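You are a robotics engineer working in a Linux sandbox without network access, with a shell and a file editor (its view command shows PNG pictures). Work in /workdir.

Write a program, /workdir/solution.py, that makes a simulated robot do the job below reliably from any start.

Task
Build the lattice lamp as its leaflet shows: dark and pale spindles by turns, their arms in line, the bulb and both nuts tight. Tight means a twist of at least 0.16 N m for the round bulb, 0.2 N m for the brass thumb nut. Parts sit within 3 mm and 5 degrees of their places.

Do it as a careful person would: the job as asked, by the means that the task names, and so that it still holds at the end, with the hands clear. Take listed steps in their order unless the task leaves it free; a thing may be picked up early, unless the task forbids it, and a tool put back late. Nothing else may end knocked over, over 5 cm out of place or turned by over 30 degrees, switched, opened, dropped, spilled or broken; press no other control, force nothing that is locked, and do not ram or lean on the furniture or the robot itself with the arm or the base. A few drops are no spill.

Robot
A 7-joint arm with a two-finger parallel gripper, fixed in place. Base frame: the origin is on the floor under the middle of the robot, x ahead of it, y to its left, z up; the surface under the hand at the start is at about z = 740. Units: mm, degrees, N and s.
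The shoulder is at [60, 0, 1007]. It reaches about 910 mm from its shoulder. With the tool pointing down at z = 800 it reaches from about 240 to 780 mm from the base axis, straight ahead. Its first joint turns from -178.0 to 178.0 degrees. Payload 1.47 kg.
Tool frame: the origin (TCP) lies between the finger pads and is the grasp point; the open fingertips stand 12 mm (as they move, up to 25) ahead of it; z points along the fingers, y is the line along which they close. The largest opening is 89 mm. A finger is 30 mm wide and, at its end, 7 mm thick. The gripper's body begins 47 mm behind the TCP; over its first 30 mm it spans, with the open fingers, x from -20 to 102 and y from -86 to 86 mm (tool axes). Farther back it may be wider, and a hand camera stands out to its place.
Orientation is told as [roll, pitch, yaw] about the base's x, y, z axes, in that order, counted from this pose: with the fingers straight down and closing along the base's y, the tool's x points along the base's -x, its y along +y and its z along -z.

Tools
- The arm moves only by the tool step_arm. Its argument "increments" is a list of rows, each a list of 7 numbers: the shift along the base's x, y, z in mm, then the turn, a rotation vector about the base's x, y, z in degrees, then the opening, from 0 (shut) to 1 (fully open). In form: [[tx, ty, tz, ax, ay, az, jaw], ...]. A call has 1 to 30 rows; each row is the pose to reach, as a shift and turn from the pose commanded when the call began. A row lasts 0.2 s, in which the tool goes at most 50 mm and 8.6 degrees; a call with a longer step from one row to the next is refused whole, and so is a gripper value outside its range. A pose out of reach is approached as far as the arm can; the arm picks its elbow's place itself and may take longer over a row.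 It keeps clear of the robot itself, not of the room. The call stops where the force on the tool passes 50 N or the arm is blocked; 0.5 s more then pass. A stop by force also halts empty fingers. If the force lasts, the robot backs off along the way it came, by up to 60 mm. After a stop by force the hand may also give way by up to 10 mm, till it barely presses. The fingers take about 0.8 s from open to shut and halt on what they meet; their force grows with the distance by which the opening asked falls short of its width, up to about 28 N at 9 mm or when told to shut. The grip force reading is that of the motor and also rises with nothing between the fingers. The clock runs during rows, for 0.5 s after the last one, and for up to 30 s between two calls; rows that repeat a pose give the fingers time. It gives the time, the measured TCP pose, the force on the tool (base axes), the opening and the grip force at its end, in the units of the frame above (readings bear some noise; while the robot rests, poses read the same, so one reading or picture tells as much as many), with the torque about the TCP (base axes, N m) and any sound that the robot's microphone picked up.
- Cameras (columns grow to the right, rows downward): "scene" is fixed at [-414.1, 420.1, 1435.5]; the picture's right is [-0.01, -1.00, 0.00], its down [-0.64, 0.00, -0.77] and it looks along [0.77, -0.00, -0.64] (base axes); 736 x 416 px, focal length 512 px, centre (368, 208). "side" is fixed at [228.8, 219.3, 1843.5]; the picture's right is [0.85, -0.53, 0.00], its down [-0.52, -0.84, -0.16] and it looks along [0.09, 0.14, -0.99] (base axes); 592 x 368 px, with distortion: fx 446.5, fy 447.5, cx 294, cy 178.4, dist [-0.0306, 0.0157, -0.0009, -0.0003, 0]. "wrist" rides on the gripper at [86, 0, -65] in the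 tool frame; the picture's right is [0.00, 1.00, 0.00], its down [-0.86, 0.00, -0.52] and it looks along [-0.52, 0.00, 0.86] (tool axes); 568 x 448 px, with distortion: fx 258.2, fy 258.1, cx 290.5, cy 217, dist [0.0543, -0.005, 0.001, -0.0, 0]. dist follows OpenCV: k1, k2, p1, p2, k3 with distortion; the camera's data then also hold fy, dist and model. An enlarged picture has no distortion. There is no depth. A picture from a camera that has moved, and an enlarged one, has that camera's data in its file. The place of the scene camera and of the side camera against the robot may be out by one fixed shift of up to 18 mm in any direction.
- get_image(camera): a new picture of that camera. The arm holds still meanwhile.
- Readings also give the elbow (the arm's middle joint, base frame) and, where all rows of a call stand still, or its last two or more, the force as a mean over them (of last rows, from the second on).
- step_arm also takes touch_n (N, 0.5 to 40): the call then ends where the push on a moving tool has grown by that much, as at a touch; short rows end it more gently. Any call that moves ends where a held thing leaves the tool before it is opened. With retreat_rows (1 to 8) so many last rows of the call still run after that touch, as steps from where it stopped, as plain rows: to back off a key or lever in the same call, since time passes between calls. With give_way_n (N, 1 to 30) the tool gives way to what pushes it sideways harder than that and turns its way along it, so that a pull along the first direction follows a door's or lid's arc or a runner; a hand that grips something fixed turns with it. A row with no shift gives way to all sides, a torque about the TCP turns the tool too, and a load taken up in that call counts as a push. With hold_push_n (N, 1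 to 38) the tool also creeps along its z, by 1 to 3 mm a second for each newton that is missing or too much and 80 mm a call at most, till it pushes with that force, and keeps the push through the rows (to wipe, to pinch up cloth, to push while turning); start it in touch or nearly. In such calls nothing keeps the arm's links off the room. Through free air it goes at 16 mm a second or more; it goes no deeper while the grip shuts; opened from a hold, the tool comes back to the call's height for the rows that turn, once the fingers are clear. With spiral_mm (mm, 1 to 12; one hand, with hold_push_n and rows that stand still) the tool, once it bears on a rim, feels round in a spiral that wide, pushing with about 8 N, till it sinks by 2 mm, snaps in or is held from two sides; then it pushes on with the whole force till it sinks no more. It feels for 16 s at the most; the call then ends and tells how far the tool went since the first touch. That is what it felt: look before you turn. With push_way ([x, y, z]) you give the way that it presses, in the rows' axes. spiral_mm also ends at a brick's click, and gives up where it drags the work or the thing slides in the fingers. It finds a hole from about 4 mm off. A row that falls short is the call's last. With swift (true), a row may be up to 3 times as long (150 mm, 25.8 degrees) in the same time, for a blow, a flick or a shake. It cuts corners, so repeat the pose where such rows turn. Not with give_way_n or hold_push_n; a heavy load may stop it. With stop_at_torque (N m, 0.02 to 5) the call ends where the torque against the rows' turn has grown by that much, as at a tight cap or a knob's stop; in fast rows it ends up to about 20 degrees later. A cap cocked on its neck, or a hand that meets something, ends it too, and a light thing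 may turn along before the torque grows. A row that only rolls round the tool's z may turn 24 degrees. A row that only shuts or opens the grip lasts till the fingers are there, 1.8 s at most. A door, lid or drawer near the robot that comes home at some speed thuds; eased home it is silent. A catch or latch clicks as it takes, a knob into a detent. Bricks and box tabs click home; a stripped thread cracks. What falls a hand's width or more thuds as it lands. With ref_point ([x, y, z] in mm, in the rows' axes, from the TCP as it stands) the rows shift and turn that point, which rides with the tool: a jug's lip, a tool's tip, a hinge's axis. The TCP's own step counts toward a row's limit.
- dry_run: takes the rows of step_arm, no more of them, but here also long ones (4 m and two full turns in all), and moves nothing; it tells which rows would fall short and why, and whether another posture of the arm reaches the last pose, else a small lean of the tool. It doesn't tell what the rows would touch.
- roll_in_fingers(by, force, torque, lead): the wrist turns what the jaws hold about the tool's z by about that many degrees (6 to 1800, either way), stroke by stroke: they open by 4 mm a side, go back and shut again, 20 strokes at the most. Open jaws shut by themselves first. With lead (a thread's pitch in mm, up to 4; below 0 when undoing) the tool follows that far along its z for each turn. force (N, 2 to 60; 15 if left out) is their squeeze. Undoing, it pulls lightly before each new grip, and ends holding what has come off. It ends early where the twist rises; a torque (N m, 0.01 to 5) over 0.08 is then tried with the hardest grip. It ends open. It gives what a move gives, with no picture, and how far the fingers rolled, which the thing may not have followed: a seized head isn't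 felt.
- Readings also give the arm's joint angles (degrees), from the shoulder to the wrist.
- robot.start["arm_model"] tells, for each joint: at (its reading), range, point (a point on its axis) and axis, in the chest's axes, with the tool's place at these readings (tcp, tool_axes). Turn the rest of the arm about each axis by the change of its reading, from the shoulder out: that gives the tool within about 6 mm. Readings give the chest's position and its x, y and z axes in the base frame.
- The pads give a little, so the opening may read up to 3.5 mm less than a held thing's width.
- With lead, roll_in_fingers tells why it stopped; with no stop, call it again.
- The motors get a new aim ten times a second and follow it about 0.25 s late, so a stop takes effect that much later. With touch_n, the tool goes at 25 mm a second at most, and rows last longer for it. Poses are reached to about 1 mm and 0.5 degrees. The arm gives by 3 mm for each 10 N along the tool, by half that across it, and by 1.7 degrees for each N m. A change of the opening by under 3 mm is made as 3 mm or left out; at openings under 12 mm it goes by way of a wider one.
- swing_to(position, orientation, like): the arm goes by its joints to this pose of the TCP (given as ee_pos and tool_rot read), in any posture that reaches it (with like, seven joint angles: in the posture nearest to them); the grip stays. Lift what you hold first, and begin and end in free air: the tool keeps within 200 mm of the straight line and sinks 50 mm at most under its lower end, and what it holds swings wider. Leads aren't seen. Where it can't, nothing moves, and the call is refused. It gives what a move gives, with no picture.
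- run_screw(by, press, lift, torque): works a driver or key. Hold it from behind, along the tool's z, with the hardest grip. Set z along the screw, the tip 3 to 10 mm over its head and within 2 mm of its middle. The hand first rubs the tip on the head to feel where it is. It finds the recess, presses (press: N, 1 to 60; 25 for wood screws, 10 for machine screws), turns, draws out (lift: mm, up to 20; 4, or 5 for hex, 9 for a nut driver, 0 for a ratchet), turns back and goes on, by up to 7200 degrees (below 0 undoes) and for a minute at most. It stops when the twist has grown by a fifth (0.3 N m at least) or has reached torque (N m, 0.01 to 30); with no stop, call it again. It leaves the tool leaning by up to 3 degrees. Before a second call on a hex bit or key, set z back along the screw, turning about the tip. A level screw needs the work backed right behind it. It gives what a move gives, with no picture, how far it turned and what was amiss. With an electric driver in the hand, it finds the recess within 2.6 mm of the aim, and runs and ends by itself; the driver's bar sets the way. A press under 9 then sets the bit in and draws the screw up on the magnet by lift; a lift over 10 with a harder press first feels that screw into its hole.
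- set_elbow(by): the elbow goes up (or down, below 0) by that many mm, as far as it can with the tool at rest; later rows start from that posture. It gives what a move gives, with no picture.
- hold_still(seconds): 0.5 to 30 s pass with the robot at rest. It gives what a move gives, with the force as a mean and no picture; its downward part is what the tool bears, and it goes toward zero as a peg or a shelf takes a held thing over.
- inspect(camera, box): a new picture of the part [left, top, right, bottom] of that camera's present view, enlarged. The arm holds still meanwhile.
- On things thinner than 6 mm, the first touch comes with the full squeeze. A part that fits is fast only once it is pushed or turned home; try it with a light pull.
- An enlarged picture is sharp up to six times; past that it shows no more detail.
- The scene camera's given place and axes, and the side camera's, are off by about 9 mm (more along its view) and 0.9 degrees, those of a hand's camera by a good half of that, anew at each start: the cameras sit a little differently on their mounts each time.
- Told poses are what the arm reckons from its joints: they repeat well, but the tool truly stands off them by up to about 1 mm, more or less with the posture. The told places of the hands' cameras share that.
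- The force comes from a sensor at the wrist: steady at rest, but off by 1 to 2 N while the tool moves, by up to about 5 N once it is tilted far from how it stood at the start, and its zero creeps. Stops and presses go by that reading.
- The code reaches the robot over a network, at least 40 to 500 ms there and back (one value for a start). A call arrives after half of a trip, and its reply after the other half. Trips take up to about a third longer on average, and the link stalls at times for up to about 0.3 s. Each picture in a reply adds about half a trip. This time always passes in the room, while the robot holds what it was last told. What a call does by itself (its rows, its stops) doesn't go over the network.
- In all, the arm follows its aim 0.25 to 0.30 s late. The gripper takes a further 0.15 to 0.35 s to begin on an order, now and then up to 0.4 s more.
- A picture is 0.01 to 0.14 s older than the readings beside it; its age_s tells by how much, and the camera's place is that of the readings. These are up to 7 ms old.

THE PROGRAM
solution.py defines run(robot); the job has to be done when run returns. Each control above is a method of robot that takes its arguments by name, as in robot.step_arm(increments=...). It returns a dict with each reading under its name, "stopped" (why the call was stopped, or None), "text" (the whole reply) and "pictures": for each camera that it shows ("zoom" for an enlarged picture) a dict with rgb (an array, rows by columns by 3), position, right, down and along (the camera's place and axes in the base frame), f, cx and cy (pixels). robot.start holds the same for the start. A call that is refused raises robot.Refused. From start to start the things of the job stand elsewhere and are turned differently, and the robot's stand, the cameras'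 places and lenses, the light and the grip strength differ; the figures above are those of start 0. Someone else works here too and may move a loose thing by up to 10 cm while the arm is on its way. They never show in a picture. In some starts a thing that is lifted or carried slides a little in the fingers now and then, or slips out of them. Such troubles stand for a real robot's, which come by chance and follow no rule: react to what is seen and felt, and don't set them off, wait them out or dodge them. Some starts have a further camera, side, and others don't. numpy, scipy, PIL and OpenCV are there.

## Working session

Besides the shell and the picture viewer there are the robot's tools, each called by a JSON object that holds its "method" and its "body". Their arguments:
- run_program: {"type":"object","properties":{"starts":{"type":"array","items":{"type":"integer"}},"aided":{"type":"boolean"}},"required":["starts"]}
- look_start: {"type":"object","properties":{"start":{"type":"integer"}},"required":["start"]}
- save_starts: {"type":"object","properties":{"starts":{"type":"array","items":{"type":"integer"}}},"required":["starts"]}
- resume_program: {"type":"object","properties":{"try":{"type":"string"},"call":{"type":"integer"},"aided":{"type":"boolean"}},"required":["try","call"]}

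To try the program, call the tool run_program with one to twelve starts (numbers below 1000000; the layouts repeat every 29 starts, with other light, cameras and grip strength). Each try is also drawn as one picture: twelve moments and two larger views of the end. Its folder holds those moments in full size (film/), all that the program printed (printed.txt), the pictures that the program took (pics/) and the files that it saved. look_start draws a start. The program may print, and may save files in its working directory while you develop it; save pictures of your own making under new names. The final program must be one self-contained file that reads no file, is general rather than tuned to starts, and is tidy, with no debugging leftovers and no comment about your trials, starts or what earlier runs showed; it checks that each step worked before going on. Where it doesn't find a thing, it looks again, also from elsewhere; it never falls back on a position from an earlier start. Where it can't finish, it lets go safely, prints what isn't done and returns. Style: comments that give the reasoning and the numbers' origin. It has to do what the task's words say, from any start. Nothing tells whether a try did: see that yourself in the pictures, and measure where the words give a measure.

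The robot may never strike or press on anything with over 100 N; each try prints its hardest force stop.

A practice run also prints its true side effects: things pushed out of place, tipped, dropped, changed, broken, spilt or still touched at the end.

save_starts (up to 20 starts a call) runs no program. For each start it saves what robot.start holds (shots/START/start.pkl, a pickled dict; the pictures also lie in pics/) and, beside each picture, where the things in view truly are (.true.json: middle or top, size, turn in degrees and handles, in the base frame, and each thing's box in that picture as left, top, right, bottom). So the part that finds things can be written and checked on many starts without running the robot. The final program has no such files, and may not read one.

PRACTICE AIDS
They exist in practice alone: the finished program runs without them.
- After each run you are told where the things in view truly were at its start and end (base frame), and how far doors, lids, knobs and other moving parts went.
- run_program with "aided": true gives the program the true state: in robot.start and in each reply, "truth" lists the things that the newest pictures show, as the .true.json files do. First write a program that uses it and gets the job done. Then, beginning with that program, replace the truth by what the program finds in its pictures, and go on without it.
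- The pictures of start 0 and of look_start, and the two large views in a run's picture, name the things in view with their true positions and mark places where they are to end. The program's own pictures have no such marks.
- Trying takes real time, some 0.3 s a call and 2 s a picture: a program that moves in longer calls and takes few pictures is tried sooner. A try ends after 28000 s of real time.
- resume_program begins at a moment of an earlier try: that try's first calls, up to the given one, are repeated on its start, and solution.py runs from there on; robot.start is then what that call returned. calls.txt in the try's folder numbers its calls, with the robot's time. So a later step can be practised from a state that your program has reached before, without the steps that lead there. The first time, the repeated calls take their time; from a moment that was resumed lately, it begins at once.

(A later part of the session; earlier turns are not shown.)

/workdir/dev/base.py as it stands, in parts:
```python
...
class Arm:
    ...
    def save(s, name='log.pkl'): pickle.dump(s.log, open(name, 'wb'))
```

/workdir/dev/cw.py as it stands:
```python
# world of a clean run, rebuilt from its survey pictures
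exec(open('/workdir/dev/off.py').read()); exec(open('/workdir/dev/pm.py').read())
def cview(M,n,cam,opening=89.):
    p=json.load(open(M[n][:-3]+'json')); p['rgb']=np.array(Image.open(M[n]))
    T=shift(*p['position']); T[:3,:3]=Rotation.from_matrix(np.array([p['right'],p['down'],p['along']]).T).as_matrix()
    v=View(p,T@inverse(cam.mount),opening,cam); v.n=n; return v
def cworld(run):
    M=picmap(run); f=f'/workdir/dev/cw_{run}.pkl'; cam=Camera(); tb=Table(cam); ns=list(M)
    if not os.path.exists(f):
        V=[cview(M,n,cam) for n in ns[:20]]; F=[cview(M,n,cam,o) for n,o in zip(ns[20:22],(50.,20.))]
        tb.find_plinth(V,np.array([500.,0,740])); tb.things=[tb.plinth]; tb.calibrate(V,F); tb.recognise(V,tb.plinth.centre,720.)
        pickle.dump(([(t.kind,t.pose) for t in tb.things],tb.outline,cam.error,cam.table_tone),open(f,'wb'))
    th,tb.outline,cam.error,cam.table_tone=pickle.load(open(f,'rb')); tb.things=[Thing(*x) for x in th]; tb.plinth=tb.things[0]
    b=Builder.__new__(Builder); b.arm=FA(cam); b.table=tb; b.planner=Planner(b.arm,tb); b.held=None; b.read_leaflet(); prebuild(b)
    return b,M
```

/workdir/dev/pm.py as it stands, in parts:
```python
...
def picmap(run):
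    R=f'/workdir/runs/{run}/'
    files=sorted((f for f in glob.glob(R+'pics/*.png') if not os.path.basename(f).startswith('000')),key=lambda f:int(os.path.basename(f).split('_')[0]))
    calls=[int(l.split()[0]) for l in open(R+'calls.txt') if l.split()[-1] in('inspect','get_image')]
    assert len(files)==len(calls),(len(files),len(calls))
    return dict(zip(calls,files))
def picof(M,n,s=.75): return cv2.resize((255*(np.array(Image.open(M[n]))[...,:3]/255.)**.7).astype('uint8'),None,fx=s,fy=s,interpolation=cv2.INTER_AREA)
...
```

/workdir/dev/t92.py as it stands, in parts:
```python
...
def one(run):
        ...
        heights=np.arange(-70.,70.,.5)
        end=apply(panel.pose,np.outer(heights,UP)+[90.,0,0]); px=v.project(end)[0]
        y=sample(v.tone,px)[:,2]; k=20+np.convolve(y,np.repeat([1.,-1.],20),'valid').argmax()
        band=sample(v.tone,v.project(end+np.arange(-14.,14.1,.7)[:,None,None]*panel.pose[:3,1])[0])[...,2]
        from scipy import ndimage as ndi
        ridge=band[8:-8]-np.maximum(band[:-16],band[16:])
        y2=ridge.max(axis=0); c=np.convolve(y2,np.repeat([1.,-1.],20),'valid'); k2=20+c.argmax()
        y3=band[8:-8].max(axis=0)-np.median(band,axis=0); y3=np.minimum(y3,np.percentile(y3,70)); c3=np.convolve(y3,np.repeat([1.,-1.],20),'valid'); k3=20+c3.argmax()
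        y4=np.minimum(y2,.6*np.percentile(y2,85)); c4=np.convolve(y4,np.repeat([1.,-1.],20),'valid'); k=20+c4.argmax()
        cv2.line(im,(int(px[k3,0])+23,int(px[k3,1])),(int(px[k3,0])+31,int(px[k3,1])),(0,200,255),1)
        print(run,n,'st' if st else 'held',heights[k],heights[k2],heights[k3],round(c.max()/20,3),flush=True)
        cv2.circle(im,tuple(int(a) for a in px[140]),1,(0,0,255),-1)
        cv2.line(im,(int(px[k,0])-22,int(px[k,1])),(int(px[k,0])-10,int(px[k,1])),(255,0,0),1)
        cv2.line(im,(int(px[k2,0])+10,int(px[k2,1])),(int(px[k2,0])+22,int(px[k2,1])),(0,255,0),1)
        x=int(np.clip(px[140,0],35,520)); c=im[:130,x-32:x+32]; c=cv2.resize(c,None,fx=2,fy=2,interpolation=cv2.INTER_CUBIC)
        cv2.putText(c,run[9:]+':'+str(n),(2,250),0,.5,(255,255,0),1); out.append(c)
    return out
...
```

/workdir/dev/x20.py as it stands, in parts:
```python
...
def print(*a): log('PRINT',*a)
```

View /workdir/v/m.png

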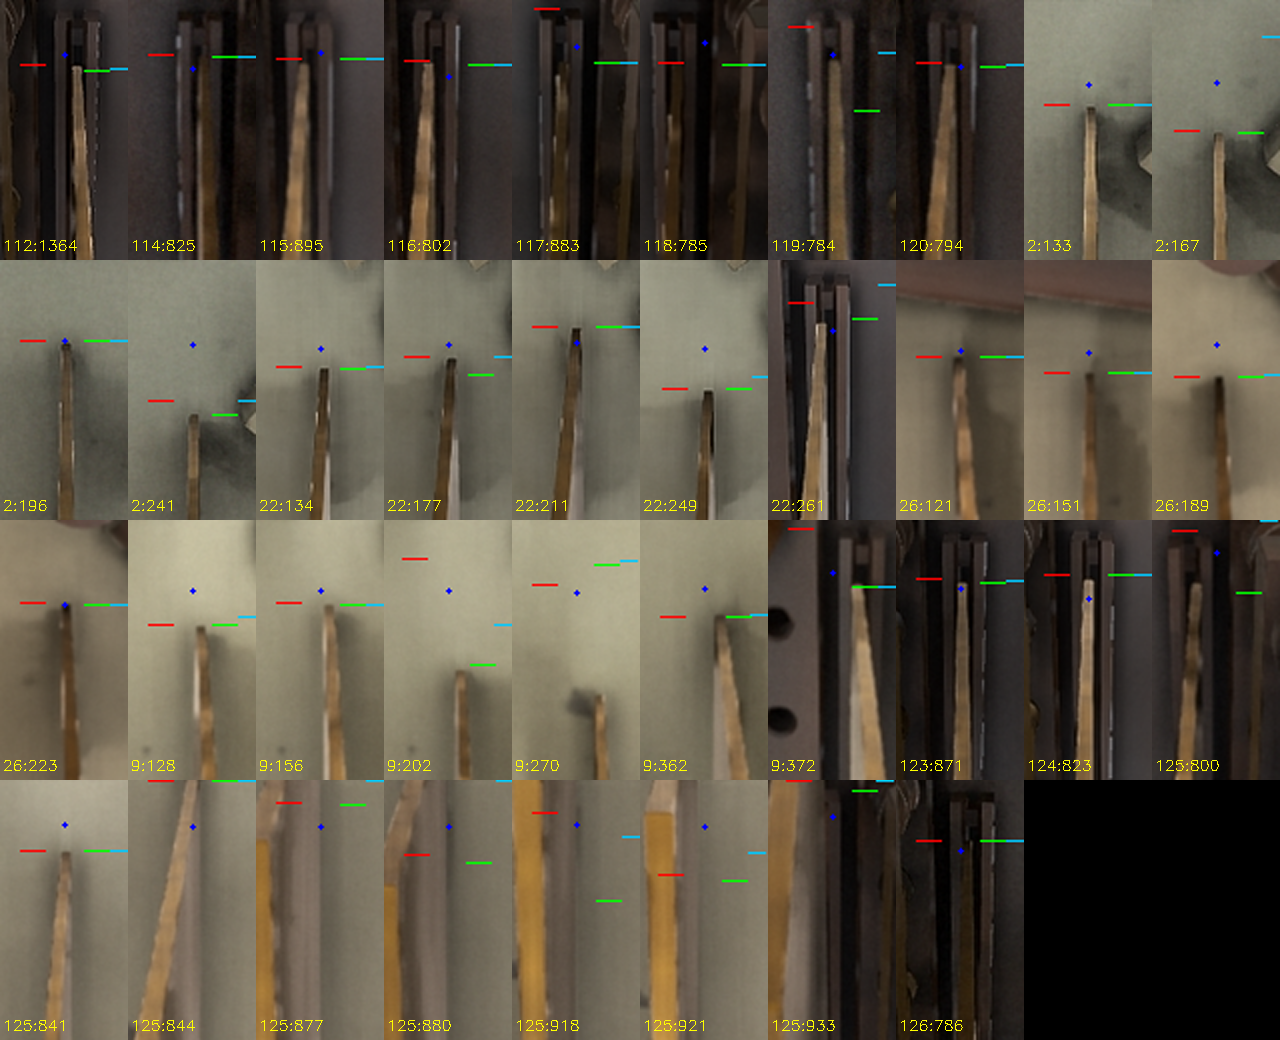

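```bash
cd /workdir && (python3 -c "
exec(open('/workdir/dev/cw.py').read())
cworld('052_start122')" > /tmp/cw122.log 2>&1 &) ; python3 - <<'E'
s=open('dev/t92.py').read()
s=s.replace("y4=np.minimum(y2,.6*np.percentile(y2,85));","y4=y2+band[8:-8].max(axis=0)-np.median(band,axis=0);")
open('dev/t93.py','w').write(s)
E
timeout 200 python3 dev/t93.py 2>&1 | sort -s -k1,1 | awk '{printf "%s:%s %s sum%s g%s | ", substr($1,10),$2,$3,$4,$5}' | fold -w 200; echo; sed -n '1,330p' src/40_search.py
```

```text
112:1364 held sum15.0 g15.0 | 114:825 held sum-13.0 g-13.5 | 115:895 held sum6.5 g6.5 | 116:802 held sum-13.5 g-12.5 | 117:883 held sum15.0 g15.0 | 118:785 held sum21.5 g21.5 | 119:784 held sum-4.0 g4
7.5 | 120:794 held sum0.0 g0.0 | 2:133 st sum19.5 g19.5 | 2:167 st sum43.5 g43.5 | 2:196 st sum1.0 g1.0 | 2:241 st sum56.5 g56.5 | 22:134 st sum19.5 g19.5 | 22:177 st sum28.0 g28.0 | 22:211 st sum-18.
0 g-17.5 | 22:249 st sum37.5 g37.5 | 22:261 held sum-14.0 g-13.5 | 26:121 st sum6.5 g6.5 | 26:151 st sum19.5 g19.5 | 26:189 st sum29.0 g29.0 | 26:223 st sum-2.0 g-2.0 | 9:128 st sum32.0 g32.0 | 9:156 
st sum13.5 g13.5 | 9:202 st sum60.0 g60.0 | 9:270 st sum-38.5 g-34.0 | 9:362 st sum26.5 g27.5 | 9:372 held sum14.5 g14.5 | 123:871 held sum-7.5 g-6.5 | 124:823 held sum-30.0 g-30.0 | 125:800 held sum5
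6.0 g36.0 | 125:841 st sum24.5 g24.5 | 125:844 st sum-59.5 g-59.5 | 125:877 st sum54.5 g-25.5 | 125:880 st sum-59.0 g31.5 | 125:918 st sum60.0 g60.0 | 125:921 st sum44.0 g44.5 | 125:933 held sum-30.0 
g-31.0 | 126:786 held sum-11.5 g-11.0 | 


# ---------------------------------------------------------------------------
# Finding things: colours that agree across many pictures give guesses, edges decide.
# ---------------------------------------------------------------------------
class Mosaic:
    """The pictures' colours, projected onto level planes and averaged."""
    CELL = 3.

    def __init__(self, views, middle, reach):
        self.views = [(view, view.unhidden()) for view in views]
        self.middle, self.corner = np.r_[middle[:2], TABLE], np.asarray(middle[:2]) - reach
        self.count = int(2 * reach / self.CELL)
        self.layers = {}

    def places(self, rows, columns):
        return self.corner + self.CELL * np.stack([columns, rows], -1)

    def cells_in(self, corners):
        cells = ((np.asarray(corners)[:, :2] - self.corner) / self.CELL).astype(np.int32)
        return cv2.fillConvexPoly(np.zeros((self.count,) * 2, np.uint8), cv2.convexHull(cells), 1) > 0

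    def layer(self, colour, height):
        """The chance of the colour in each cell at this height over the table."""
        height = 6 * round(height / 6)
        if (colour, height) not in self.layers:
            total = np.zeros((self.count, self.count, 2), np.float32)
            for view, mask in self.views:
                back = inverse(view.pose)
                plane = np.c_[self.CELL * back[:3, :2], apply(back, [*self.corner, TABLE + height])]
                lens = np.array([[view.f, 0, view.middle[0]], [0, view.f, view.middle[1]], [0, 0, 1]])
                # Slanting rays count less, and those near the horizon not at all.
                ys, xs = np.ogrid[:mask.shape[0], :mask.shape[1]]
                x, y = np.float32((xs - view.middle[0]) / view.f), np.float32((ys - view.middle[1]) / view.f)
                down = -view.pose[2, :3].astype(np.float32)
                weight = mask * np.maximum((down[0] * x + down[1] * y + down[2]) / np.sqrt(1 + x * x + y * y) - .35, 0)
                total += cv2.warpPerspective(np.dstack([view.colour(colour) * weight, weight]), lens @ plane,
                                             total.shape[:2], flags=cv2.INTER_LINEAR | cv2.WARP_INVERSE_MAP)
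            self.layers[colour, height] = np.pad(total[..., 0] / (total[..., 1] + .05), 90)
        return self.layers[colour, height]

    def mean(self, colour, P):
        """For each cell, the colour's mean over points given from that cell of the table."""
        total = np.zeros((self.count, self.count), np.float32)
        for x, y, z in P:
            row, column = 90 + round(y / self.CELL), 90 + round(x / self.CELL)
            total += self.layer(colour, z)[row:row + self.count, column:column + self.count]
        return total / len(P)

    def perches(self, kind, things, allowed):
        """Where a fallen part may lie, on or against anything: for each attitude, the places of its centre.

        Over each cell of its colour it is let down until it touches; a long part rests where no
        other lean brings it lower."""
        shape, long = SHAPES[kind], kind not in ('bulb', 'nut')
        ground = np.zeros((self.count + 180,) * 2, np.float32)
        P = np.vstack([apply(thing.pose, thing.shape.skin) for thing in things]) - [*self.corner, TABLE]
        P = P[P[:, 2] < 50.]        # what is higher may overhang
        cells = np.clip(np.round(P[:, :2] / self.CELL).astype(int) + 90, 0, len(ground) - 1)
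        np.maximum.at(ground, (cells[:, 1], cells[:, 0]), P[:, 2])
        ground = ndimage.grey_closing(ground, 3).ravel()
        coloured = np.max([self.layer(shape.solids[0].colour, height) for height in range(12, 61, 12)], axis=0) > .45
        rows, columns = np.nonzero(coloured & np.pad(allowed, 90))
        for yaw in range(0, 180 if long else 360, 15):
            attitudes = [tipped(kind, yaw, lean) for lean in (np.arange(-90., 90., 7.5) if long else range(0, 181, 15))]
            heights = []
            for attitude in attitudes:
                P = apply(attitude, shape.skin)
                P = P[P[:, 2].argsort()]
                steps, lowest = np.unique(np.round(P[:, :2] / self.CELL).astype(int) @ [1, len(coloured)], return_index=True)
                heights.append((ground[(rows * len(coloured) + columns)[:, None] + steps]
                                - np.float32(P[lowest, 2])).max(axis=1))
            rests = (heights < ndimage.minimum_filter1d(heights, 3, axis=0, mode='wrap') + .3) | (not long)
            for attitude, height, rest in zip(attitudes, heights, rests & (np.array(heights) < 56.)):
                if rest.any():
                    yield attitude, np.c_[self.places(rows[rest] - 90, columns[rest] - 90), TABLE + height[rest]]

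    def guesses(self, kind, attitudes, allowed):
        """The likeliest poses: the thing's colours are there, and its main colour is not beside it."""
        main = SHAPES[kind].solids[0].colour
        best, which = np.zeros(allowed.shape, np.float32), np.zeros(allowed.shape, int)
        for k, attitude in enumerate(attitudes):
            inside, beside = probes(SHAPES[kind], attitude)
            score = sum((1. if colour == main else .4) * self.mean(colour, P) for colour, P in inside.items())
            score -= .8 * self.mean(main, beside)
            which[score > best] = k
            best = np.maximum(best, score)
        best *= allowed
        apart = 2 * int(SHAPES[kind].radius / 12) + 5
        peaks = np.argwhere((best == ndimage.maximum_filter(best, apart)) & (best > min(.3, .6 * best.max())))
        peaks = sorted(map(tuple, peaks), key=lambda cell: -best[cell])
        return [(shift(*self.places(*cell), TABLE) @ attitudes[which[cell]], best[cell]) for cell in peaks]


def probes(shape, pose):
    """Points well inside each material of a shape, and points level with the main one's beside it."""
    step = np.clip(shape.radius / 6, 6., 30.)
    inside = {}
    for solid in shape.solids:
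        core = np.maximum(solid.half - 3., 0.) * ([0, 0, 1] if isinstance(solid, Lathe) else 1)
        P = np.stack(np.meshgrid(*[spaced(-h, h, step) for h in core]), -1).reshape(-1, 3)
        if isinstance(solid, Box) and solid.half[2] < 12:
            P[:, 2] = solid.half[2]
        inside.setdefault(solid.colour, []).append(apply(pose @ solid.at, P))
    main = shape.solids[0]
    start, ways = inside[main.colour][0], circle(1., 0., 1.)[0]
    walk = start[:, None, None] + ways[:, None] * np.arange(4., 36., 3.)[:, None]
    sides = ConvexHull(apply(pose @ main.at, main.skin(step))[:, :2]).equations
    out = (walk[..., :2] @ sides[:, :2].T + sides[:, 2]).max(axis=-1) > 4.5
    beside = np.take_along_axis(walk, out.argmax(axis=2)[..., None, None], 2)[out.any(axis=2)][:, 0]
    return {colour: thinned(np.vstack(P), step) for colour, P in inside.items()}, thinned(beside, 1.5 * step)


def tipped(kind, yaw, lean):
    """A pose about the thing's centre; a lying spindle has its arms level."""
    return turn('z', yaw) @ turn('y', lean) @ shift(*-SHAPES[kind].centre) @ turn('z', 90. * ('spindle' in kind))


def resting(kind):
    """Usual ways in which a thing rests; each is a list of poses about its centre's place on the table."""
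    def lying(lean, height, turns=360):
        return [shift(z=height) @ tipped(kind, yaw, lean) for yaw in range(0, turns, 15)]

    if 'spindle' in kind:
        return [[shift(z=5)], lying(90, 9, 180) + lying(72, 20) + lying(90, 29, 180)]
    if kind == 'post':
        return [[shift(z=5)], lying(90, 12, 180) + lying(74, 20) + lying(60, 26) + lying(90, 31, 180)]
    if kind == 'bulb':
        return [[shift(z=HOLDER_FLOOR)], lying(70, 18)]
    if kind == 'nut':
        return [[np.eye(4)], lying(90, 13) + lying(132, 10.5)]
    return [[turn('z', yaw) @ shift(*-SHAPES[kind].centre[:2])
             for yaw in range(0, 360 if kind in ('plinth', 'leaflet') else 180, 4)]]


def laid_flat(thing):
    """For a thing that lies about flat on the table, the pose in which it lies quite flat."""
    lean, height, leeway = (70.4, 17.9, 12.) if thing.kind == 'bulb' else (90., thing.shape.solids[0].half[0], 6.)
    rise = TABLE + height - thing.centre[2]
    propped = 'spindle' in thing.kind and abs(thing.pose[2, 0]) > .2        # by one of its arms
    if abs(thing.lean - lean) < leeway and abs(rise) < leeway * 2 / 3 and not propped:
        return moved(thing, np.r_[0, 0, rise, unit(np.cross(UP, thing.pose[:3, 2])) * np.radians(lean - thing.lean)])
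    return None


def nearest_views(views, thing, count=7):
    """The pictures that show most of the thing, and from nearest."""
    marks = apply(thing.pose, thing.shape.skin[::max(1, len(thing.shape.skin) // 20)])
    worth = [view.clear(marks, ()).mean() * view.f / np.linalg.norm(view.pose[:3, 3] - thing.centre) for view in views]
    return [views[k] for k in np.argsort(worth)[::-1][:count] if worth[k] > 0]


def overlap(a, b):
    """Whether two things reach into each other, further than a tenon into its hole."""
    if np.linalg.norm(a.centre - b.centre) > a.shape.radius + b.shape.radius:
        return False
    return any((q.shape.distance(apply(inverse(q.pose) @ p.pose, p.shape.skin)) < 0).mean() > .2
               for p, q in ((a, b), (b, a)))


LEVEL = doubt([8, 8, .3, .1, .1, 6])        # for a thing that rests on something level
FREE = doubt([6, 6, 4, 12, 12, 12])
THERE = .39     # from several sides, a thing shows over half of its edges and an empty place under 0.3


class Table:
    """What is known of the things on the table."""

    def __init__(self, camera):
        self.camera = camera
        self.things = []
        self.plinth = None
        self.outline = None
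        self.rejected = []      # what the last search took for a missing thing, but could not bear out
        self.refuted = []       # what a close look showed not to be there

    def all(self, kind):
        return [thing for thing in self.things if thing.kind == kind]

    def loose(self, kind):
        return [thing for thing in self.all(kind) if not thing.place]

    def missing(self, kind):
        return KIT[kind] - len(self.all(kind))

    def others(self, *these):
        return [thing for thing in self.things if thing not in these]

    def landmarks(self, *but):
        """The things whose edges are plain and whose poses are well known."""
        return [thing for thing in self.others(*but) if thing.kind not in ('panel', 'stand', 'holder', 'leaflet')]

    def over_plinth(self, point, margin=0.):
        return (np.abs(apply(inverse(self.plinth.pose), point)[:2]) < self.plinth.shape.solids[0].half[:2] + margin).all()

    def hints(self, kinds):
        """A few spots, well apart, where a missing thing of these kinds may be."""
        spots = []
        for thing in self.rejected:
            if thing.kind in kinds and self.missing(thing.kind) and not any(overlap(thing, other) for other in self.things):
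                spots += [thing.centre] * all(np.linalg.norm(thing.centre - spot) > 80. for spot in spots)
        return spots[:3]

    def find_plinth(self, views, middle):
        """The plinth is the largest dark thing; seen from several sides it also shows how the camera sits."""
        self.camera.balance(views)
        mosaic = Mosaic(views, middle, 700.)
        tried = []
        for pose, _ in mosaic.guesses('plinth', resting('plinth')[0], np.ones((mosaic.count,) * 2))[:3]:
            for flip in (0, 180):
                self.camera.error, plinth = np.eye(4), Thing('plinth', pose @ turn('z', flip))
                near = nearest_views(views, plinth, 14)
                self.camera.calibrate([(plinth, near, (), doubt([20, 20, .5, .05, .05, 6]))],
                                      np.repeat([14, 10, 7, 5, 3, 2, 1], 3))
                tried.append((match(plinth, near, ())[0], self.camera.error, plinth))
            if max(trial[0] for trial in tried) > .6:
                break
        score, self.camera.error, plinth = max(tried, key=lambda trial: trial[0], default=(0, np.eye(4), None))
        self.plinth = plinth if score > .45 else None
        return score

    def calibrate(self, views, finger_views):
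        """The fingers fix where the camera sits, things far apart on the table fix where it points."""
        sightings = [(thing, nearest_views(views, thing, 14), self.others(thing), doubt([20, 20, .5, .05, .05, 6]))
                     for thing in self.things if thing.kind in ('plinth', 'middle rail', 'top rail', 'rack')]
        self.camera.calibrate(sightings + finger_sightings(finger_views), (2, 2, 1.5, 1.5, 1, 1, .7, .5, .4, .3))

    def on_top(self, points):
        """How far inside the table's edge the points are."""
        inward = unit(np.roll(self.outline, -1, axis=0) - self.outline)
        return (points[..., :2] @ inward.T - (self.outline * inward).sum(axis=1)).min(axis=-1)

    def beyond(self, points):
        """Whether the points lie over the open floor by the table's near edge; the robot's own stand reaches out 250 mm."""
        return (self.on_top(points) < -12.) & (np.abs(np.linalg.norm(points[..., :2], axis=-1) - 525.) < 225.)

    def seat(self, thing):
        """Put an upright thing down on what is under it, or into the hole there."""
        height = 0.
        for base in self.things:
            x, y, z = apply(inverse(base.pose), thing.pose[:3, 3])
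            half = base.shape.solids[0].half
            if base is self.plinth and abs(x) < half[0] and abs(y - ROW) < 14. and z > 28.:
                height = z      # it stands somewhere in the lattice
            elif base.kind in ('rack', 'pegs', 'holder', 'plinth') and abs(x) < half[0] and abs(y) < half[1]:
                height = 2 * half[2]
                if base.kind == 'rack' and 'spindle' in thing.kind:
                    height -= TENON
        # The panel and the bulb are taken to stand in their groove or hole.
        height = {'panel': STAND_FLOOR, 'bulb': HOLDER_FLOOR}.get(thing.kind, height)
        thing.pose = shift(*thing.pose[:2, 3], TABLE + height) @ turn('z', bearing(thing.pose[:3, 0]))

    def settle(self, thing, views, reach, leans=()):
        """Fit a thing whose place is known to within the reach; tells how well its edges then agree."""
        others, views = self.others(thing), nearest_views(views, thing)
        upright = thing.upright
        turns = (0,) if upright else (-10, 0, 10)
        if upright and 'spindle' in thing.kind:
            turns = range(0, 180, 15)
        elif thing.shape.radius > 100 and reach > 10:
            turns = range(-12, 13, 3)
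        if upright:
            self.seat(thing)
        poses = [moved(thing, np.radians([0, 0, 0, 0, 0, yaw])) for yaw in turns]
        poses += [shift(*thing.centre[:2], TABLE) @ pose for pose in leans
                  if abs(unit(pose[:2, 2]) @ unit(thing.pose[:2, 2])) > .95]
        best_of(thing, poses, grid(reach, max(1.5, reach / 7)), views, others, max(1.2, reach / 7))
        if upright:
            self.seat(thing)
        slacks = (6, 4) * (reach > 10) + (3, 2, 1.5, 1, .7, .5)
        fit(thing, views, others, LEVEL if upright and thing.kind != 'panel' else FREE, slacks)
        if 'spindle' in thing.kind and not upright:
            rolls = [thing.pose @ turn('z', roll) for roll in range(0, 180, 10)]
            best_of(thing, rolls, np.outer(range(-2, 5), UP), views, others, 1.)
            fit(thing, views, others, FREE, (1.5, 1., .7, .5))
        if laid_flat(thing) is not None:
            thing.pose = laid_flat(thing)
            fit(thing, views, others, LEVEL, (1.5, 1., .7, .5))
        share, count = match(thing, views, others)
        return share * min(count / 90., 1.)     # a few edges may agree by chance

    def find_arms(self, spindle, views, gain=0.):
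        """Turn a standing spindle so that most of its edges are borne out, if that gains such a share of them."""
        others = self.others(spindle)
        trials = [Thing(spindle.kind, spindle.pose @ turn('z', yaw)) for yaw in range(0, 180, 10)]
        scores = [evidence(trial, views, others) for trial in trials]
        scores[0] += gain * match(spindle, views, others)[1]
        spindle.pose = trials[np.argmax(scores)].pose
        fit(spindle, views, others, LEVEL, (1., .7, .5, .4, .3))

    def find_lean(self, panel, views, most):
        """A groove lets the panel lean by some degrees either way, and a fit may take one face's edges for the other's."""
        others, foot = self.others(panel), shift(*panel.pose[:3, 3]) @ turn('z', bearing(panel.pose[:3, 0]))
        trials = [Thing('panel', foot @ turn('x', lean)) for lean in np.arange(-most, most + 1., 1.75)]
        for trial in trials:
            fit(trial, views, others, FREE, (2., 1.5, 1., .7, .4, .3))
        panel.pose = max(trials, key=lambda trial: match(trial, views, others)[0]).pose

    def find_wedged(self, spindle, views):
        """Fit a spindle that may stand askew in its hole; tells if the pictures show one."""
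        others, collar = self.others(spindle), spindle.pose @ shift(z=TENON)
        poses = [shift(z=lean / 7.) @ collar @ turn('z', side) @ turn('y', lean) @ turn('z', yaw - side) @ shift(z=-TENON)
                 for lean in (7, 14, 21) for side in range(0, 360, 15) for yaw in (-30, 0, 30)]
        best_of(spindle, poses, np.zeros((1, 3)), views, others, 1.5)
        return self.settle(spindle, views, 1.5) > .5

    def find_edge(self, mosaic):
        """The table is the rectangle round the larger patches of its colour."""
        top = ndimage.binary_opening(mosaic.layer('table', 0)[90:-90, 90:-90] > .7, iterations=4)
        labels = ndimage.label(top)[0]
        areas = np.bincount(labels[top])
        cells = np.argwhere(np.isin(labels, np.flatnonzero(areas > .1 * areas.max())))
        self.outline = cv2.boxPoints(cv2.minAreaRect(mosaic.places(*cells.T).astype(np.float32)))

    def credible(self, thing, edges, score, close):
        """Real things score over 0.05 from afar and show half of their edges from close by."""
        if not self.missing(thing.kind) or any(overlap(thing, other) for other in self.things):
            return False
        doubted = any(other.kind == thing.kind and overlap(thing, other) for other in self.refuted)
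        return score > .05 and (edges > .47 if close else not doubted)

    def recognise(self, views, middle, reach):
        """Look within the reach of a point for whatever of the kit is not known."""
        mosaic, close = Mosaic(views, middle, reach), reach < 300.
        if self.outline is None:
            self.find_edge(mosaic)
        self.rejected = []
        for kinds, finders in ((('leaflet', 'top rail', 'middle rail', 'rack', 'pegs'), [self.trials]),
                               (('panel', 'holder'), [self.trials]), (('panel',), [self.toppled]),
                               (('bulb', 'nut', 'post', 'dark spindle', 'pale spindle'),
```

```bash
cd /workdir && sed -n '330,452p' src/40_search.py; sed -n '89,202p' src/70_work.py; grep -n "def resting" -A32 src/*.py | cut -d- -f3- | head -60
```

```text
                               (('bulb', 'nut', 'post', 'dark spindle', 'pale spindle'),
                                [self.trials] + [self.fallen] * close)):
            trials = [trial for kind in kinds if self.missing(kind)
                      for finder in finders for trial in finder(kind, mosaic, views)]
            for score, edges, thing in sorted(trials, key=lambda trial: -trial[0]):
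                if self.credible(thing, edges, score, close):
                    if 'spindle' in thing.kind and thing.upright:
                        self.find_arms(thing, nearest_views(views, thing))
                    self.things.append(thing)
                else:
                    self.rejected.append(thing)
        # What the panel and the bulb stand in is largely hidden by them.
        for kind, base, turns in (('panel', 'stand', [0]), ('bulb', 'holder', range(0, 180, 6))):
            for thing in self.all(kind):
                known = [other for other in self.all(base) if np.linalg.norm((other.pose - thing.pose)[:2, 3]) < 15.]
                bare = self.all(base) and thing.pose[2, 3] < TABLE + 5.     # it was stood on the table
                if thing.lean < 20 and not (known or bare or self.over_plinth(thing.centre)):
                    under = Thing(base, shift(*thing.pose[:2, 3], TABLE) @ turn('z', bearing(thing.pose[:3, 0])))
                    best_of(under, [under.pose @ turn('z', yaw) for yaw in turns], np.zeros((1, 3)),
                            nearest_views(views, under), self.things, 2.)
                    self.things = self.others(*self.all(base)) + [under]

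    def allowed(self, kind, mosaic):
        """The cells in which to look."""
        allowed = ndimage.binary_dilation(mosaic.cells_in(self.outline), iterations=3)
        allowed &= np.linalg.norm(mosaic.places(*np.indices(allowed.shape)), axis=-1) < 1020.      # the arm's reach
        for leaflet in self.all('leaflet'):     # its drawings would pass for parts, its corners for the bulb
            rim = 35 * (kind == 'bulb')
            allowed &= ~mosaic.cells_in(apply(leaflet.pose, [[x, y, 0] for x in (-210 - rim, 210 + rim)
                                                             for y in (-rim, 400)]))
        return allowed

    def trials(self, kind, mosaic, views):
        """Things of this kind where its colours are, each with a score from its colours and edges."""
        for attitudes in resting(kind):
            guesses = ((Thing(kind, pose), colour)
                       for pose, colour in mosaic.guesses(kind, attitudes, self.allowed(kind, mosaic)))
            free = (guess for guess in guesses if not any(overlap(guess[0], other) for other in self.things))
            for thing, colour in itertools.islice(free, 2 * KIT[kind] + 2):
                reach = {'leaflet': 36., 'panel': 28.}.get(kind, 6.)
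                edges = self.settle(thing, views, reach, attitudes if thing.lean > 20 else ())
                yield edges * edges * colour, edges, thing

    def toppled(self, kind, mosaic, views):
        """Like the trials, for the panel as it lies flat or propped up on one of its edges."""
        attitudes = [turn('z', yaw) @ turn('x', 90. - slope) @ turn('y', upended) @ shift(*-SHAPES[kind].centre)
                     for yaw in range(0, 360, 10) for slope in (0, 12, 25, 40, 60) for upended in (0, 90)]
        attitudes = [shift(z=-apply(T, SHAPES[kind].skin)[:, 2].min()) @ T for T in attitudes]
        for pose, colour in mosaic.guesses(kind, attitudes, self.allowed(kind, mosaic))[:2]:
            thing = Thing(kind, pose)
            near = nearest_views(views, thing)
            fit(thing, near, self.things, doubt([20.] * 6), np.repeat([14, 10, 7, 5, 3, 2, 1, .5], 2))
            edges = match(thing, near, self.things)[0]
            yield edges * edges * colour, edges, thing

    def fallen(self, kind, mosaic, views):
        """Like the trials, for a part in any pose: it lies where there are edges that no known thing explains."""
        shape, found, tried = SHAPES[kind], [], []
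        fields = [view.unexplained(self.things) for view in views[-5:]]
        for attitude, centres in mosaic.perches(kind, self.things, self.allowed(kind, mosaic)):
            score, count = 0., 20.
            for view, field in zip(views[-5:], fields):
                X, normal = view.outline(shape, shift(*mosaic.middle) @ attitude, gap=9.)
                X, normal = X[::len(X) // 45 + 1], normal[::len(X) // 45 + 1]
                seen = sample(field, view.project(X - mosaic.middle + centres[:, None])[0])
                score += (seen * np.c_[doubled(normal), np.full(len(X), .3)]).sum(axis=(1, 2))
                count += len(X)
            found += [(score[k] / np.sqrt(count), shift(*centres[k]) @ attitude) for k in np.argsort(score)[-30:]]
        for _, pose in sorted(found, key=lambda pair: -pair[0]):
            thing = Thing(kind, pose)
            if len(tried) < 2 * self.missing(kind) + 4 and sum(np.linalg.norm(thing.centre - at) < 20. for at in tried) < 3:
                tried.append(thing.centre)
                edges = self.settle(thing, views, 3.)
                yield edges * edges * self.tint(thing, views), edges, thing

    def tint(self, thing, views):
        """How much of the thing shows its main colour."""
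        colour = thing.shape.solids[0].colour
        core = apply(thing.pose, probes(thing.shape, np.eye(4))[0][colour])
        seen = [sample(view.colour(colour)[..., None], view.project(core[view.clear(core, self.things)])[0])
                for view in views]
        return np.vstack(seen + [[0.]]).mean()

    def review(self, views, middle, reach):
        """Forget the loose things that are gone from their places, and look for all that is missing."""
        gone = []
        for thing in self.others(self.plinth):
            if not thing.place and thing.kind in KIT and np.linalg.norm((thing.centre - middle)[:2]) < reach:
                share, count = match(thing, nearest_views(views, thing), self.others(thing))
                gone += [thing] * bool(count > 60 and share < THERE)
        self.things = self.others(*gone)
        self.recognise(views, middle, reach + 100.)
        for thing in gone:      # what is only in the way is safer kept than forgotten
            self.things += [thing] * (thing.kind not in PARTS and self.missing(thing.kind) > 0)

    def follow_plinth(self, views):
        """Fit the plinth anew, and look for it in its surroundings if it has been moved."""
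        plinth, near = self.plinth, nearest_views(views, self.plinth, 10)
        if self.refit(plinth, near, LEVEL, (4, 3, 2, 1, .7, .5))[0] > .45:
            return
        mosaic = Mosaic(views, plinth.centre, 300.)
        for pose, _ in mosaic.guesses('plinth', resting('plinth')[0], np.ones((mosaic.count,) * 2))[:2]:
            found = Thing('plinth', pose @ turn('z', 180. * (pose[:3, 0] @ plinth.pose[:3, 0] < 0)))
            fit(found, near, (), doubt([20, 20, .3, .1, .1, 6]), np.repeat([14, 10, 7, 5, 3, 2, 1], 2))
            if match(found, near, ())[0] > match(plinth, near, ())[0] + .1:
                self.move(plinth, found.pose)

    def move(self, base, pose):
        """What is built on the plinth goes with it."""
        change = pose @ inverse(base.pose)
        for thing in self.things:
            if thing is base or base is self.plinth and thing.place:
                thing.pose = change @ thing.pose

    def refit(self, base, views, stiffness, slacks=(2., 1.2, .7, .4, .3)):
        """Fit the plinth or a thing that carries others; tells how well its edges then agree."""
        near, afield, others = Thing(base.kind, base.pose), Thing(base.kind, base.pose), self.others(base)
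        best_of(afield, [base.pose], grid(4., 1.), views, others, .8)
        for seen in (near, afield):
            fit(seen, views, others, stiffness, slacks)
        # A search may gain 20 edge points by chance; one that undoes a wrong fit gains 60.
        self.move(base, (afield if evidence(afield, views, others) > evidence(near, views, others) + 32. else near).pose)
        return match(base, views, others)
    def sweep(self):
        """Pictures of the whole table from two arcs round the robot, each time from a little elsewhere."""
        arm, views = self.arm, []
        middle = bearing(self.middle - arm.shoulder) + (0, 6, -4)[self.sweeps % 3]
        self.sweeps += 1
        self.rise()
        arm.set_opening(FULL_OPENING)
        for azimuth, distance, heading in ([(14 * k - 9, 400., 90) for k in range(-4, 5)]
                                           + [(11 * k + 6, 590., -90) for k in range(5, -6, -1)]):
            lookout = hand_pose((distance, 0., LOOKOUT), heading, -15.)
            arm.follow(arm.arc(arm.pose, shift(*arm.shoulder[:2]) @ turn('z', middle + azimuth) @ lookout))
            views.append(arm.wide())
        return views

    def study(self, spot, reach, count, lamp_moved=False):
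        """Enlarged pictures of a spot's surroundings from several sides."""
        table, views = self.table, []
        self.rise()
        self.arm.set_opening(FULL_OPENING)
        for pose in self.planner.vantages(spot, 330., count):
            self.travel(pose, loosely=True)
            views.append(self.arm.zoom([spot], reach))
        if lamp_moved:
            table.follow_plinth(views)
        for view in views:
            align(view, table.landmarks(), table.things)
        return views

    def survey(self):
        """Find the plinth, learn from it how the camera sits, and find all else."""
        arm, table = self.arm, self.table
        while not table.plinth:
            if self.sweeps == 3:
                raise Hitch('the plinth is not to be seen')
            views = self.sweep()
            table.find_plinth(views, self.middle)
        table.things = [table.plinth]
        fingers = []
        for opening in (50., 20.):
            arm.set_opening(opening)
            fingers.append(arm.zoom(apply(arm.pose, finger_outline(50.).ends.reshape(-1, 3)), 8.))
        table.calibrate(views, fingers)
        table.recognise(views, table.plinth.centre, 720.)
        self.search(KIT)

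    def search(self, kinds):
        """Look for what is missing: closely where the pictures gave a hint of it, then on the whole table,
        and last on and round the large things, as a part that has fallen against one is not told from it from afar."""
        table, here = self.table, self.arm.pose[:3, 3]
        for sweep in (False, True):
            if sweep and any(map(table.missing, kinds)):
                views = self.sweep()
                table.follow_plinth(views)
                table.review(views, table.plinth.centre, 620.)
            for spot in table.hints(kinds):
                if any(map(table.missing, kinds)):
                    table.recognise(self.study(spot, 110., 4), spot, 130.)
        large = [thing for thing in table.others(table.plinth) if thing.shape.radius > 45 and not thing.place]
        for thing in [table.plinth] + sorted(large, key=lambda thing: np.linalg.norm(thing.centre - here)):
            if any(map(table.missing, PARTS)):
                spot = np.r_[thing.centre[:2], TABLE + 20.]
                table.recognise(self.study(spot, 170., 5), spot, 200.)

    def picture(self, thing, margin):
        return self.arm.zoom(apply(thing.pose, thing.shape.skin), margin)

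    def confirm(self, thing, views):
        """Raise a hitch, and forget the thing, if the pictures do not show it."""
        if match(thing, views, self.table.others(thing))[0] < (THERE if len(views) > 2 else .45):
            self.table.things.remove(thing)
            self.table.refuted.append(thing)
            raise Hitch('the part is not where it was', thing.centre)

    def look(self, thing):
        """Fit a loose thing from close by."""
        table, view = self.table, self.picture(thing, 12.)
        if thing.kind == 'panel':
            fit(thing, [view], table.others(thing), play(thing))
        else:
            table.settle(thing, [view], 5.)
        if 'spindle' in thing.kind and thing.upright:
            table.find_arms(thing, [view])
        self.confirm(thing, [view])
        return view

    def take(self, plan, view):
        """Come down on a part, look once more and lift it."""
        arm, thing, grip = self.arm, plan.thing, plan.grip
        tool = plan.source @ grip.tool
        self.planner.failures[thing, grip] += 1.5       # should it come to this part again, another grip is tried
        self.check(arm.glide(shift(z=50) @ tool))
        self.check(arm.glide(tool, 5., touch_n=6.))
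        close = self.picture(thing, 8.)
        fit(thing, [view, close], self.table.others(thing), play(thing), (1.5, 1., .6, .4, .3))
        self.confirm(thing, [view, close])
        source = twin(thing.kind, thing.pose, plan.source)
        if thing.kind == 'panel' and abs(source[:3, 2] @ tool[:3, 1]) > .05:
            # The pads will turn it into their plane; the hand goes along, so that its foot does not drag the stand.
            source = shift(*(source - plan.source)[:3, 3]) @ plan.source
            self.check(arm.glide(source @ grip.tool, 3.))
        arm.set_opening(0.)
        arm.rest()
        if not (6. if grip.rough else max(grip.width - 3.2, 1.)) < arm.opening < grip.width + 3.2:
            raise Hitch('the fingers did not close on the part')
        self.held, self.grip, self.width = thing, grip, arm.opening
        self.in_hand = squared(inverse(arm.pose) @ source, inverse(grip.tool))
        caught = arm.glide(shift(z=20) @ arm.aim, 5., touch_n=12.)
        if touched(caught):
            self.release(source)
        self.check(caught)
        self.check(arm.glide(shift(z=30) @ arm.aim, 15.))
        if self.table.over_plinth(source[:3, 3]):
            self.rise()

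src/40_search.py:119:def resting(kind):
    """Usual ways in which a thing rests; each is a list of poses about its centre's place on the table."""
    def lying(lean, height, turns=360):
        return [shift(z=height) @ tipped(kind, yaw, lean) for yaw in range(0, turns, 15)]

    if 'spindle' in kind:
        return [[shift(z=5)], lying(90, 9, 180) + lying(72, 20) + lying(90, 29, 180)]
    if kind == 'post':
        return [[shift(z=5)], lying(90, 12, 180) + lying(74, 20) + lying(60, 26) + lying(90, 31, 180)]
    if kind == 'bulb':
        return [[shift(z=HOLDER_FLOOR)], lying(70, 18)]
    if kind == 'nut':
        return [[np.eye(4)], lying(90, 13) + lying(132, 10.5)]
    return [[turn('z', yaw) @ shift(*-SHAPES[kind].centre[:2])
             for yaw in range(0, 360 if kind in ('plinth', 'leaflet') else 180, 4)]]


def laid_flat(thing):
    """For a thing that lies about flat on the table, the pose in which it lies quite flat."""
    lean, height, leeway = (70.4, 17.9, 12.) if thing.kind == 'bulb' else (90., thing.shape.solids[0].half[0], 6.)
    rise = TABLE + height - thing.centre[2]
    propped = 'spindle' in thing.kind and abs(thing.pose[2, 0]) > .2        # by one of its arms
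    if abs(thing.lean - lean) < leeway and abs(rise) < leeway * 2 / 3 and not propped:
        return moved(thing, np.r_[0, 0, rise, unit(np.cross(UP, thing.pose[:3, 2])) * np.radians(lean - thing.lean)])
    return None


def nearest_views(views, thing, count=7):
    """The pictures that show most of the thing, and from nearest."""
    marks = apply(thing.pose, thing.shape.skin[::max(1, len(thing.shape.skin) // 20)])
    worth = [view.clear(marks, ()).mean() * view.f / np.linalg.norm(view.pose[:3, 3] - thing.centre) for view in views]
    return [views[k] for k in np.argsort(worth)[::-1][:count] if worth[k] > 0]
```

```bash
cd /workdir && cat /tmp/cw122.log; ls dev/cw_*; (python3 -c "
exec(open('/workdir/dev/cw.py').read())
cworld('052_start125')" > /tmp/cw125.log 2>&1 &) ; grep -n "class Thing" -A32 src/*.py | cut -d- -f3-; sed -n 11,34p src/70_work.py; grep -n "rail" src/20_models.py src/45_grips.py src/60_plan.py src/70_work.py; python3 - <<'E'
import glob,os,cv2,numpy as np
from PIL import Image
exec(open('/workdir/dev/pm.py').read())
M=picmap('052_start122')
t={int(l.split()[0]):float(l.split()[1]) for l in open('runs/052_start122/calls.txt')}
print([(n,int(t[n])) for n in M if 640<t[n]<1000])
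ns=[n for n in M if 690<t[n]<1000][:16]
ims=[]
for n in ns:
    im=picof(M,n,1.)
    s=320/max(im.shape[:2]); im=cv2.resize(im,None,fx=s,fy=s,interpolation=cv2.INTER_AREA)
    c=np.zeros((253,320,3),'uint8'); c[:im.shape[0],:im.shape[1]]=im[:253]
    cv2.putText(c,str(n),(4,18),0,.6,(255,255,0),2); ims.append(c)
Image.fromarray(np.vstack([np.hstack(ims[i:i+4]) for i in range(0,16,4)])).save('v/m.png')
E
```

```text
dev/cw_045_start110.pkl
dev/cw_046_start113.pkl
dev/cw_050_start121.pkl
src/30_vision.py:14:class Thing:
    """A thing on the table or in the hand."""

    def __init__(self, kind, pose, shape=None):
        self.kind, self.pose, self.shape = kind, pose, shape or SHAPES[kind]
        self.place = None       # its place on the lamp, once it sits there

    @property
    def centre(self):
        return apply(self.pose, self.shape.centre)

    @property
    def lean(self):
        return angle_between(self.pose[:3, 2], UP)

    @property
    def upright(self):
        return self.lean < 6.


def sample(image, uv):
    """The image's values at pixel places of any array shape."""
    flat = np.clip(uv.reshape(-1, 2), -9, 9999).astype(np.float32)
    count = len(flat)
    flat = np.pad(flat, ((0, 1024 - count % 1024), (0, 0))).reshape(-1, 1024, 2)
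    values = cv2.remap(image, flat, None, cv2.INTER_LINEAR)
    return values.reshape(-1, image.shape[2])[:count].reshape(uv.shape[:-1] + image.shape[2:])


class View:
    """A picture without distortion, its edges, and where the camera and the tool were."""

    def __init__(self, picture, tool, opening, camera):
def squared(seen, planned):
    """A part's pose in the closed hand: the pads centre it, and leave it its place and lean in their plane."""
    change = untwist(seen @ inverse(planned))
    return twist(change * [1, 0, 1, 0, 1, 0]) @ planned


def touched(stopped):
    return 'as much as was asked' in (stopped or '')


def twin(kind, pose, like):
    """Of the poses in which a part looks as in this one, the nearest to the other."""
    alike = pose @ symmetries(kind)
    return alike[(alike[:, :3, :3] * like[:3, :3]).sum(axis=(1, 2)).argmax()]


def play(thing):
    """How freely a look from the grip's side may move a part; it shows the panel edge on only."""
    if thing.kind == 'panel':
        return doubt([.05, 2., .05, .5, .02, .5], thing.pose)
    return LEVEL if thing.upright or laid_flat(thing) is not None else FREE


class Worker:
src/20_models.py:31:def rail(height, *more):
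src/20_models.py:50:    'middle rail': rail(20, *[Rim(6, shift(k * PITCH, 0, 20)) for k in range(-2, 3)]),
src/20_models.py:51:    'top rail': rail(16, *[block(length, 10.3, low, high, 'pale', x=24 * k) for k in range(-2, 3)
src/20_models.py:62:PARTS = {'top rail': 1, 'middle rail': 1, 'panel': 1, 'bulb': 1, 'nut': 2, 'post': 4, 'dark spindle': 5, 'pale spindle': 5}
src/45_grips.py:104:        # Behind the top rail the fingers only have room upright, between the crest and a nut.  There the
src/60_plan.py:68:        At their ends, where given, only the hand's body needs room: the fingers may reach in under a rail."""
[(350, 649), (354, 654), (365, 673), (374, 686), (379, 696), (382, 701), (386, 708), (391, 722), (395, 727), (408, 749), (411, 753), (415, 764), (418, 768), (423, 783), (426, 788), (431, 799), (434, 804), (437, 807), (442, 842), (445, 845), (448, 848), (451, 851), (454, 854), (457, 856), (460, 860), (463, 862), (466, 865), (470, 874), (473, 877), (476, 880), (479, 883), (482, 885), (485, 888), (488, 890), (491, 893), (494, 896), (497, 899), (500, 901), (506, 923), (509, 927), (514, 938), (517, 942), (524, 955), (527, 960), (532, 972), (537, 979), (542, 990), (546, 996)]
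```

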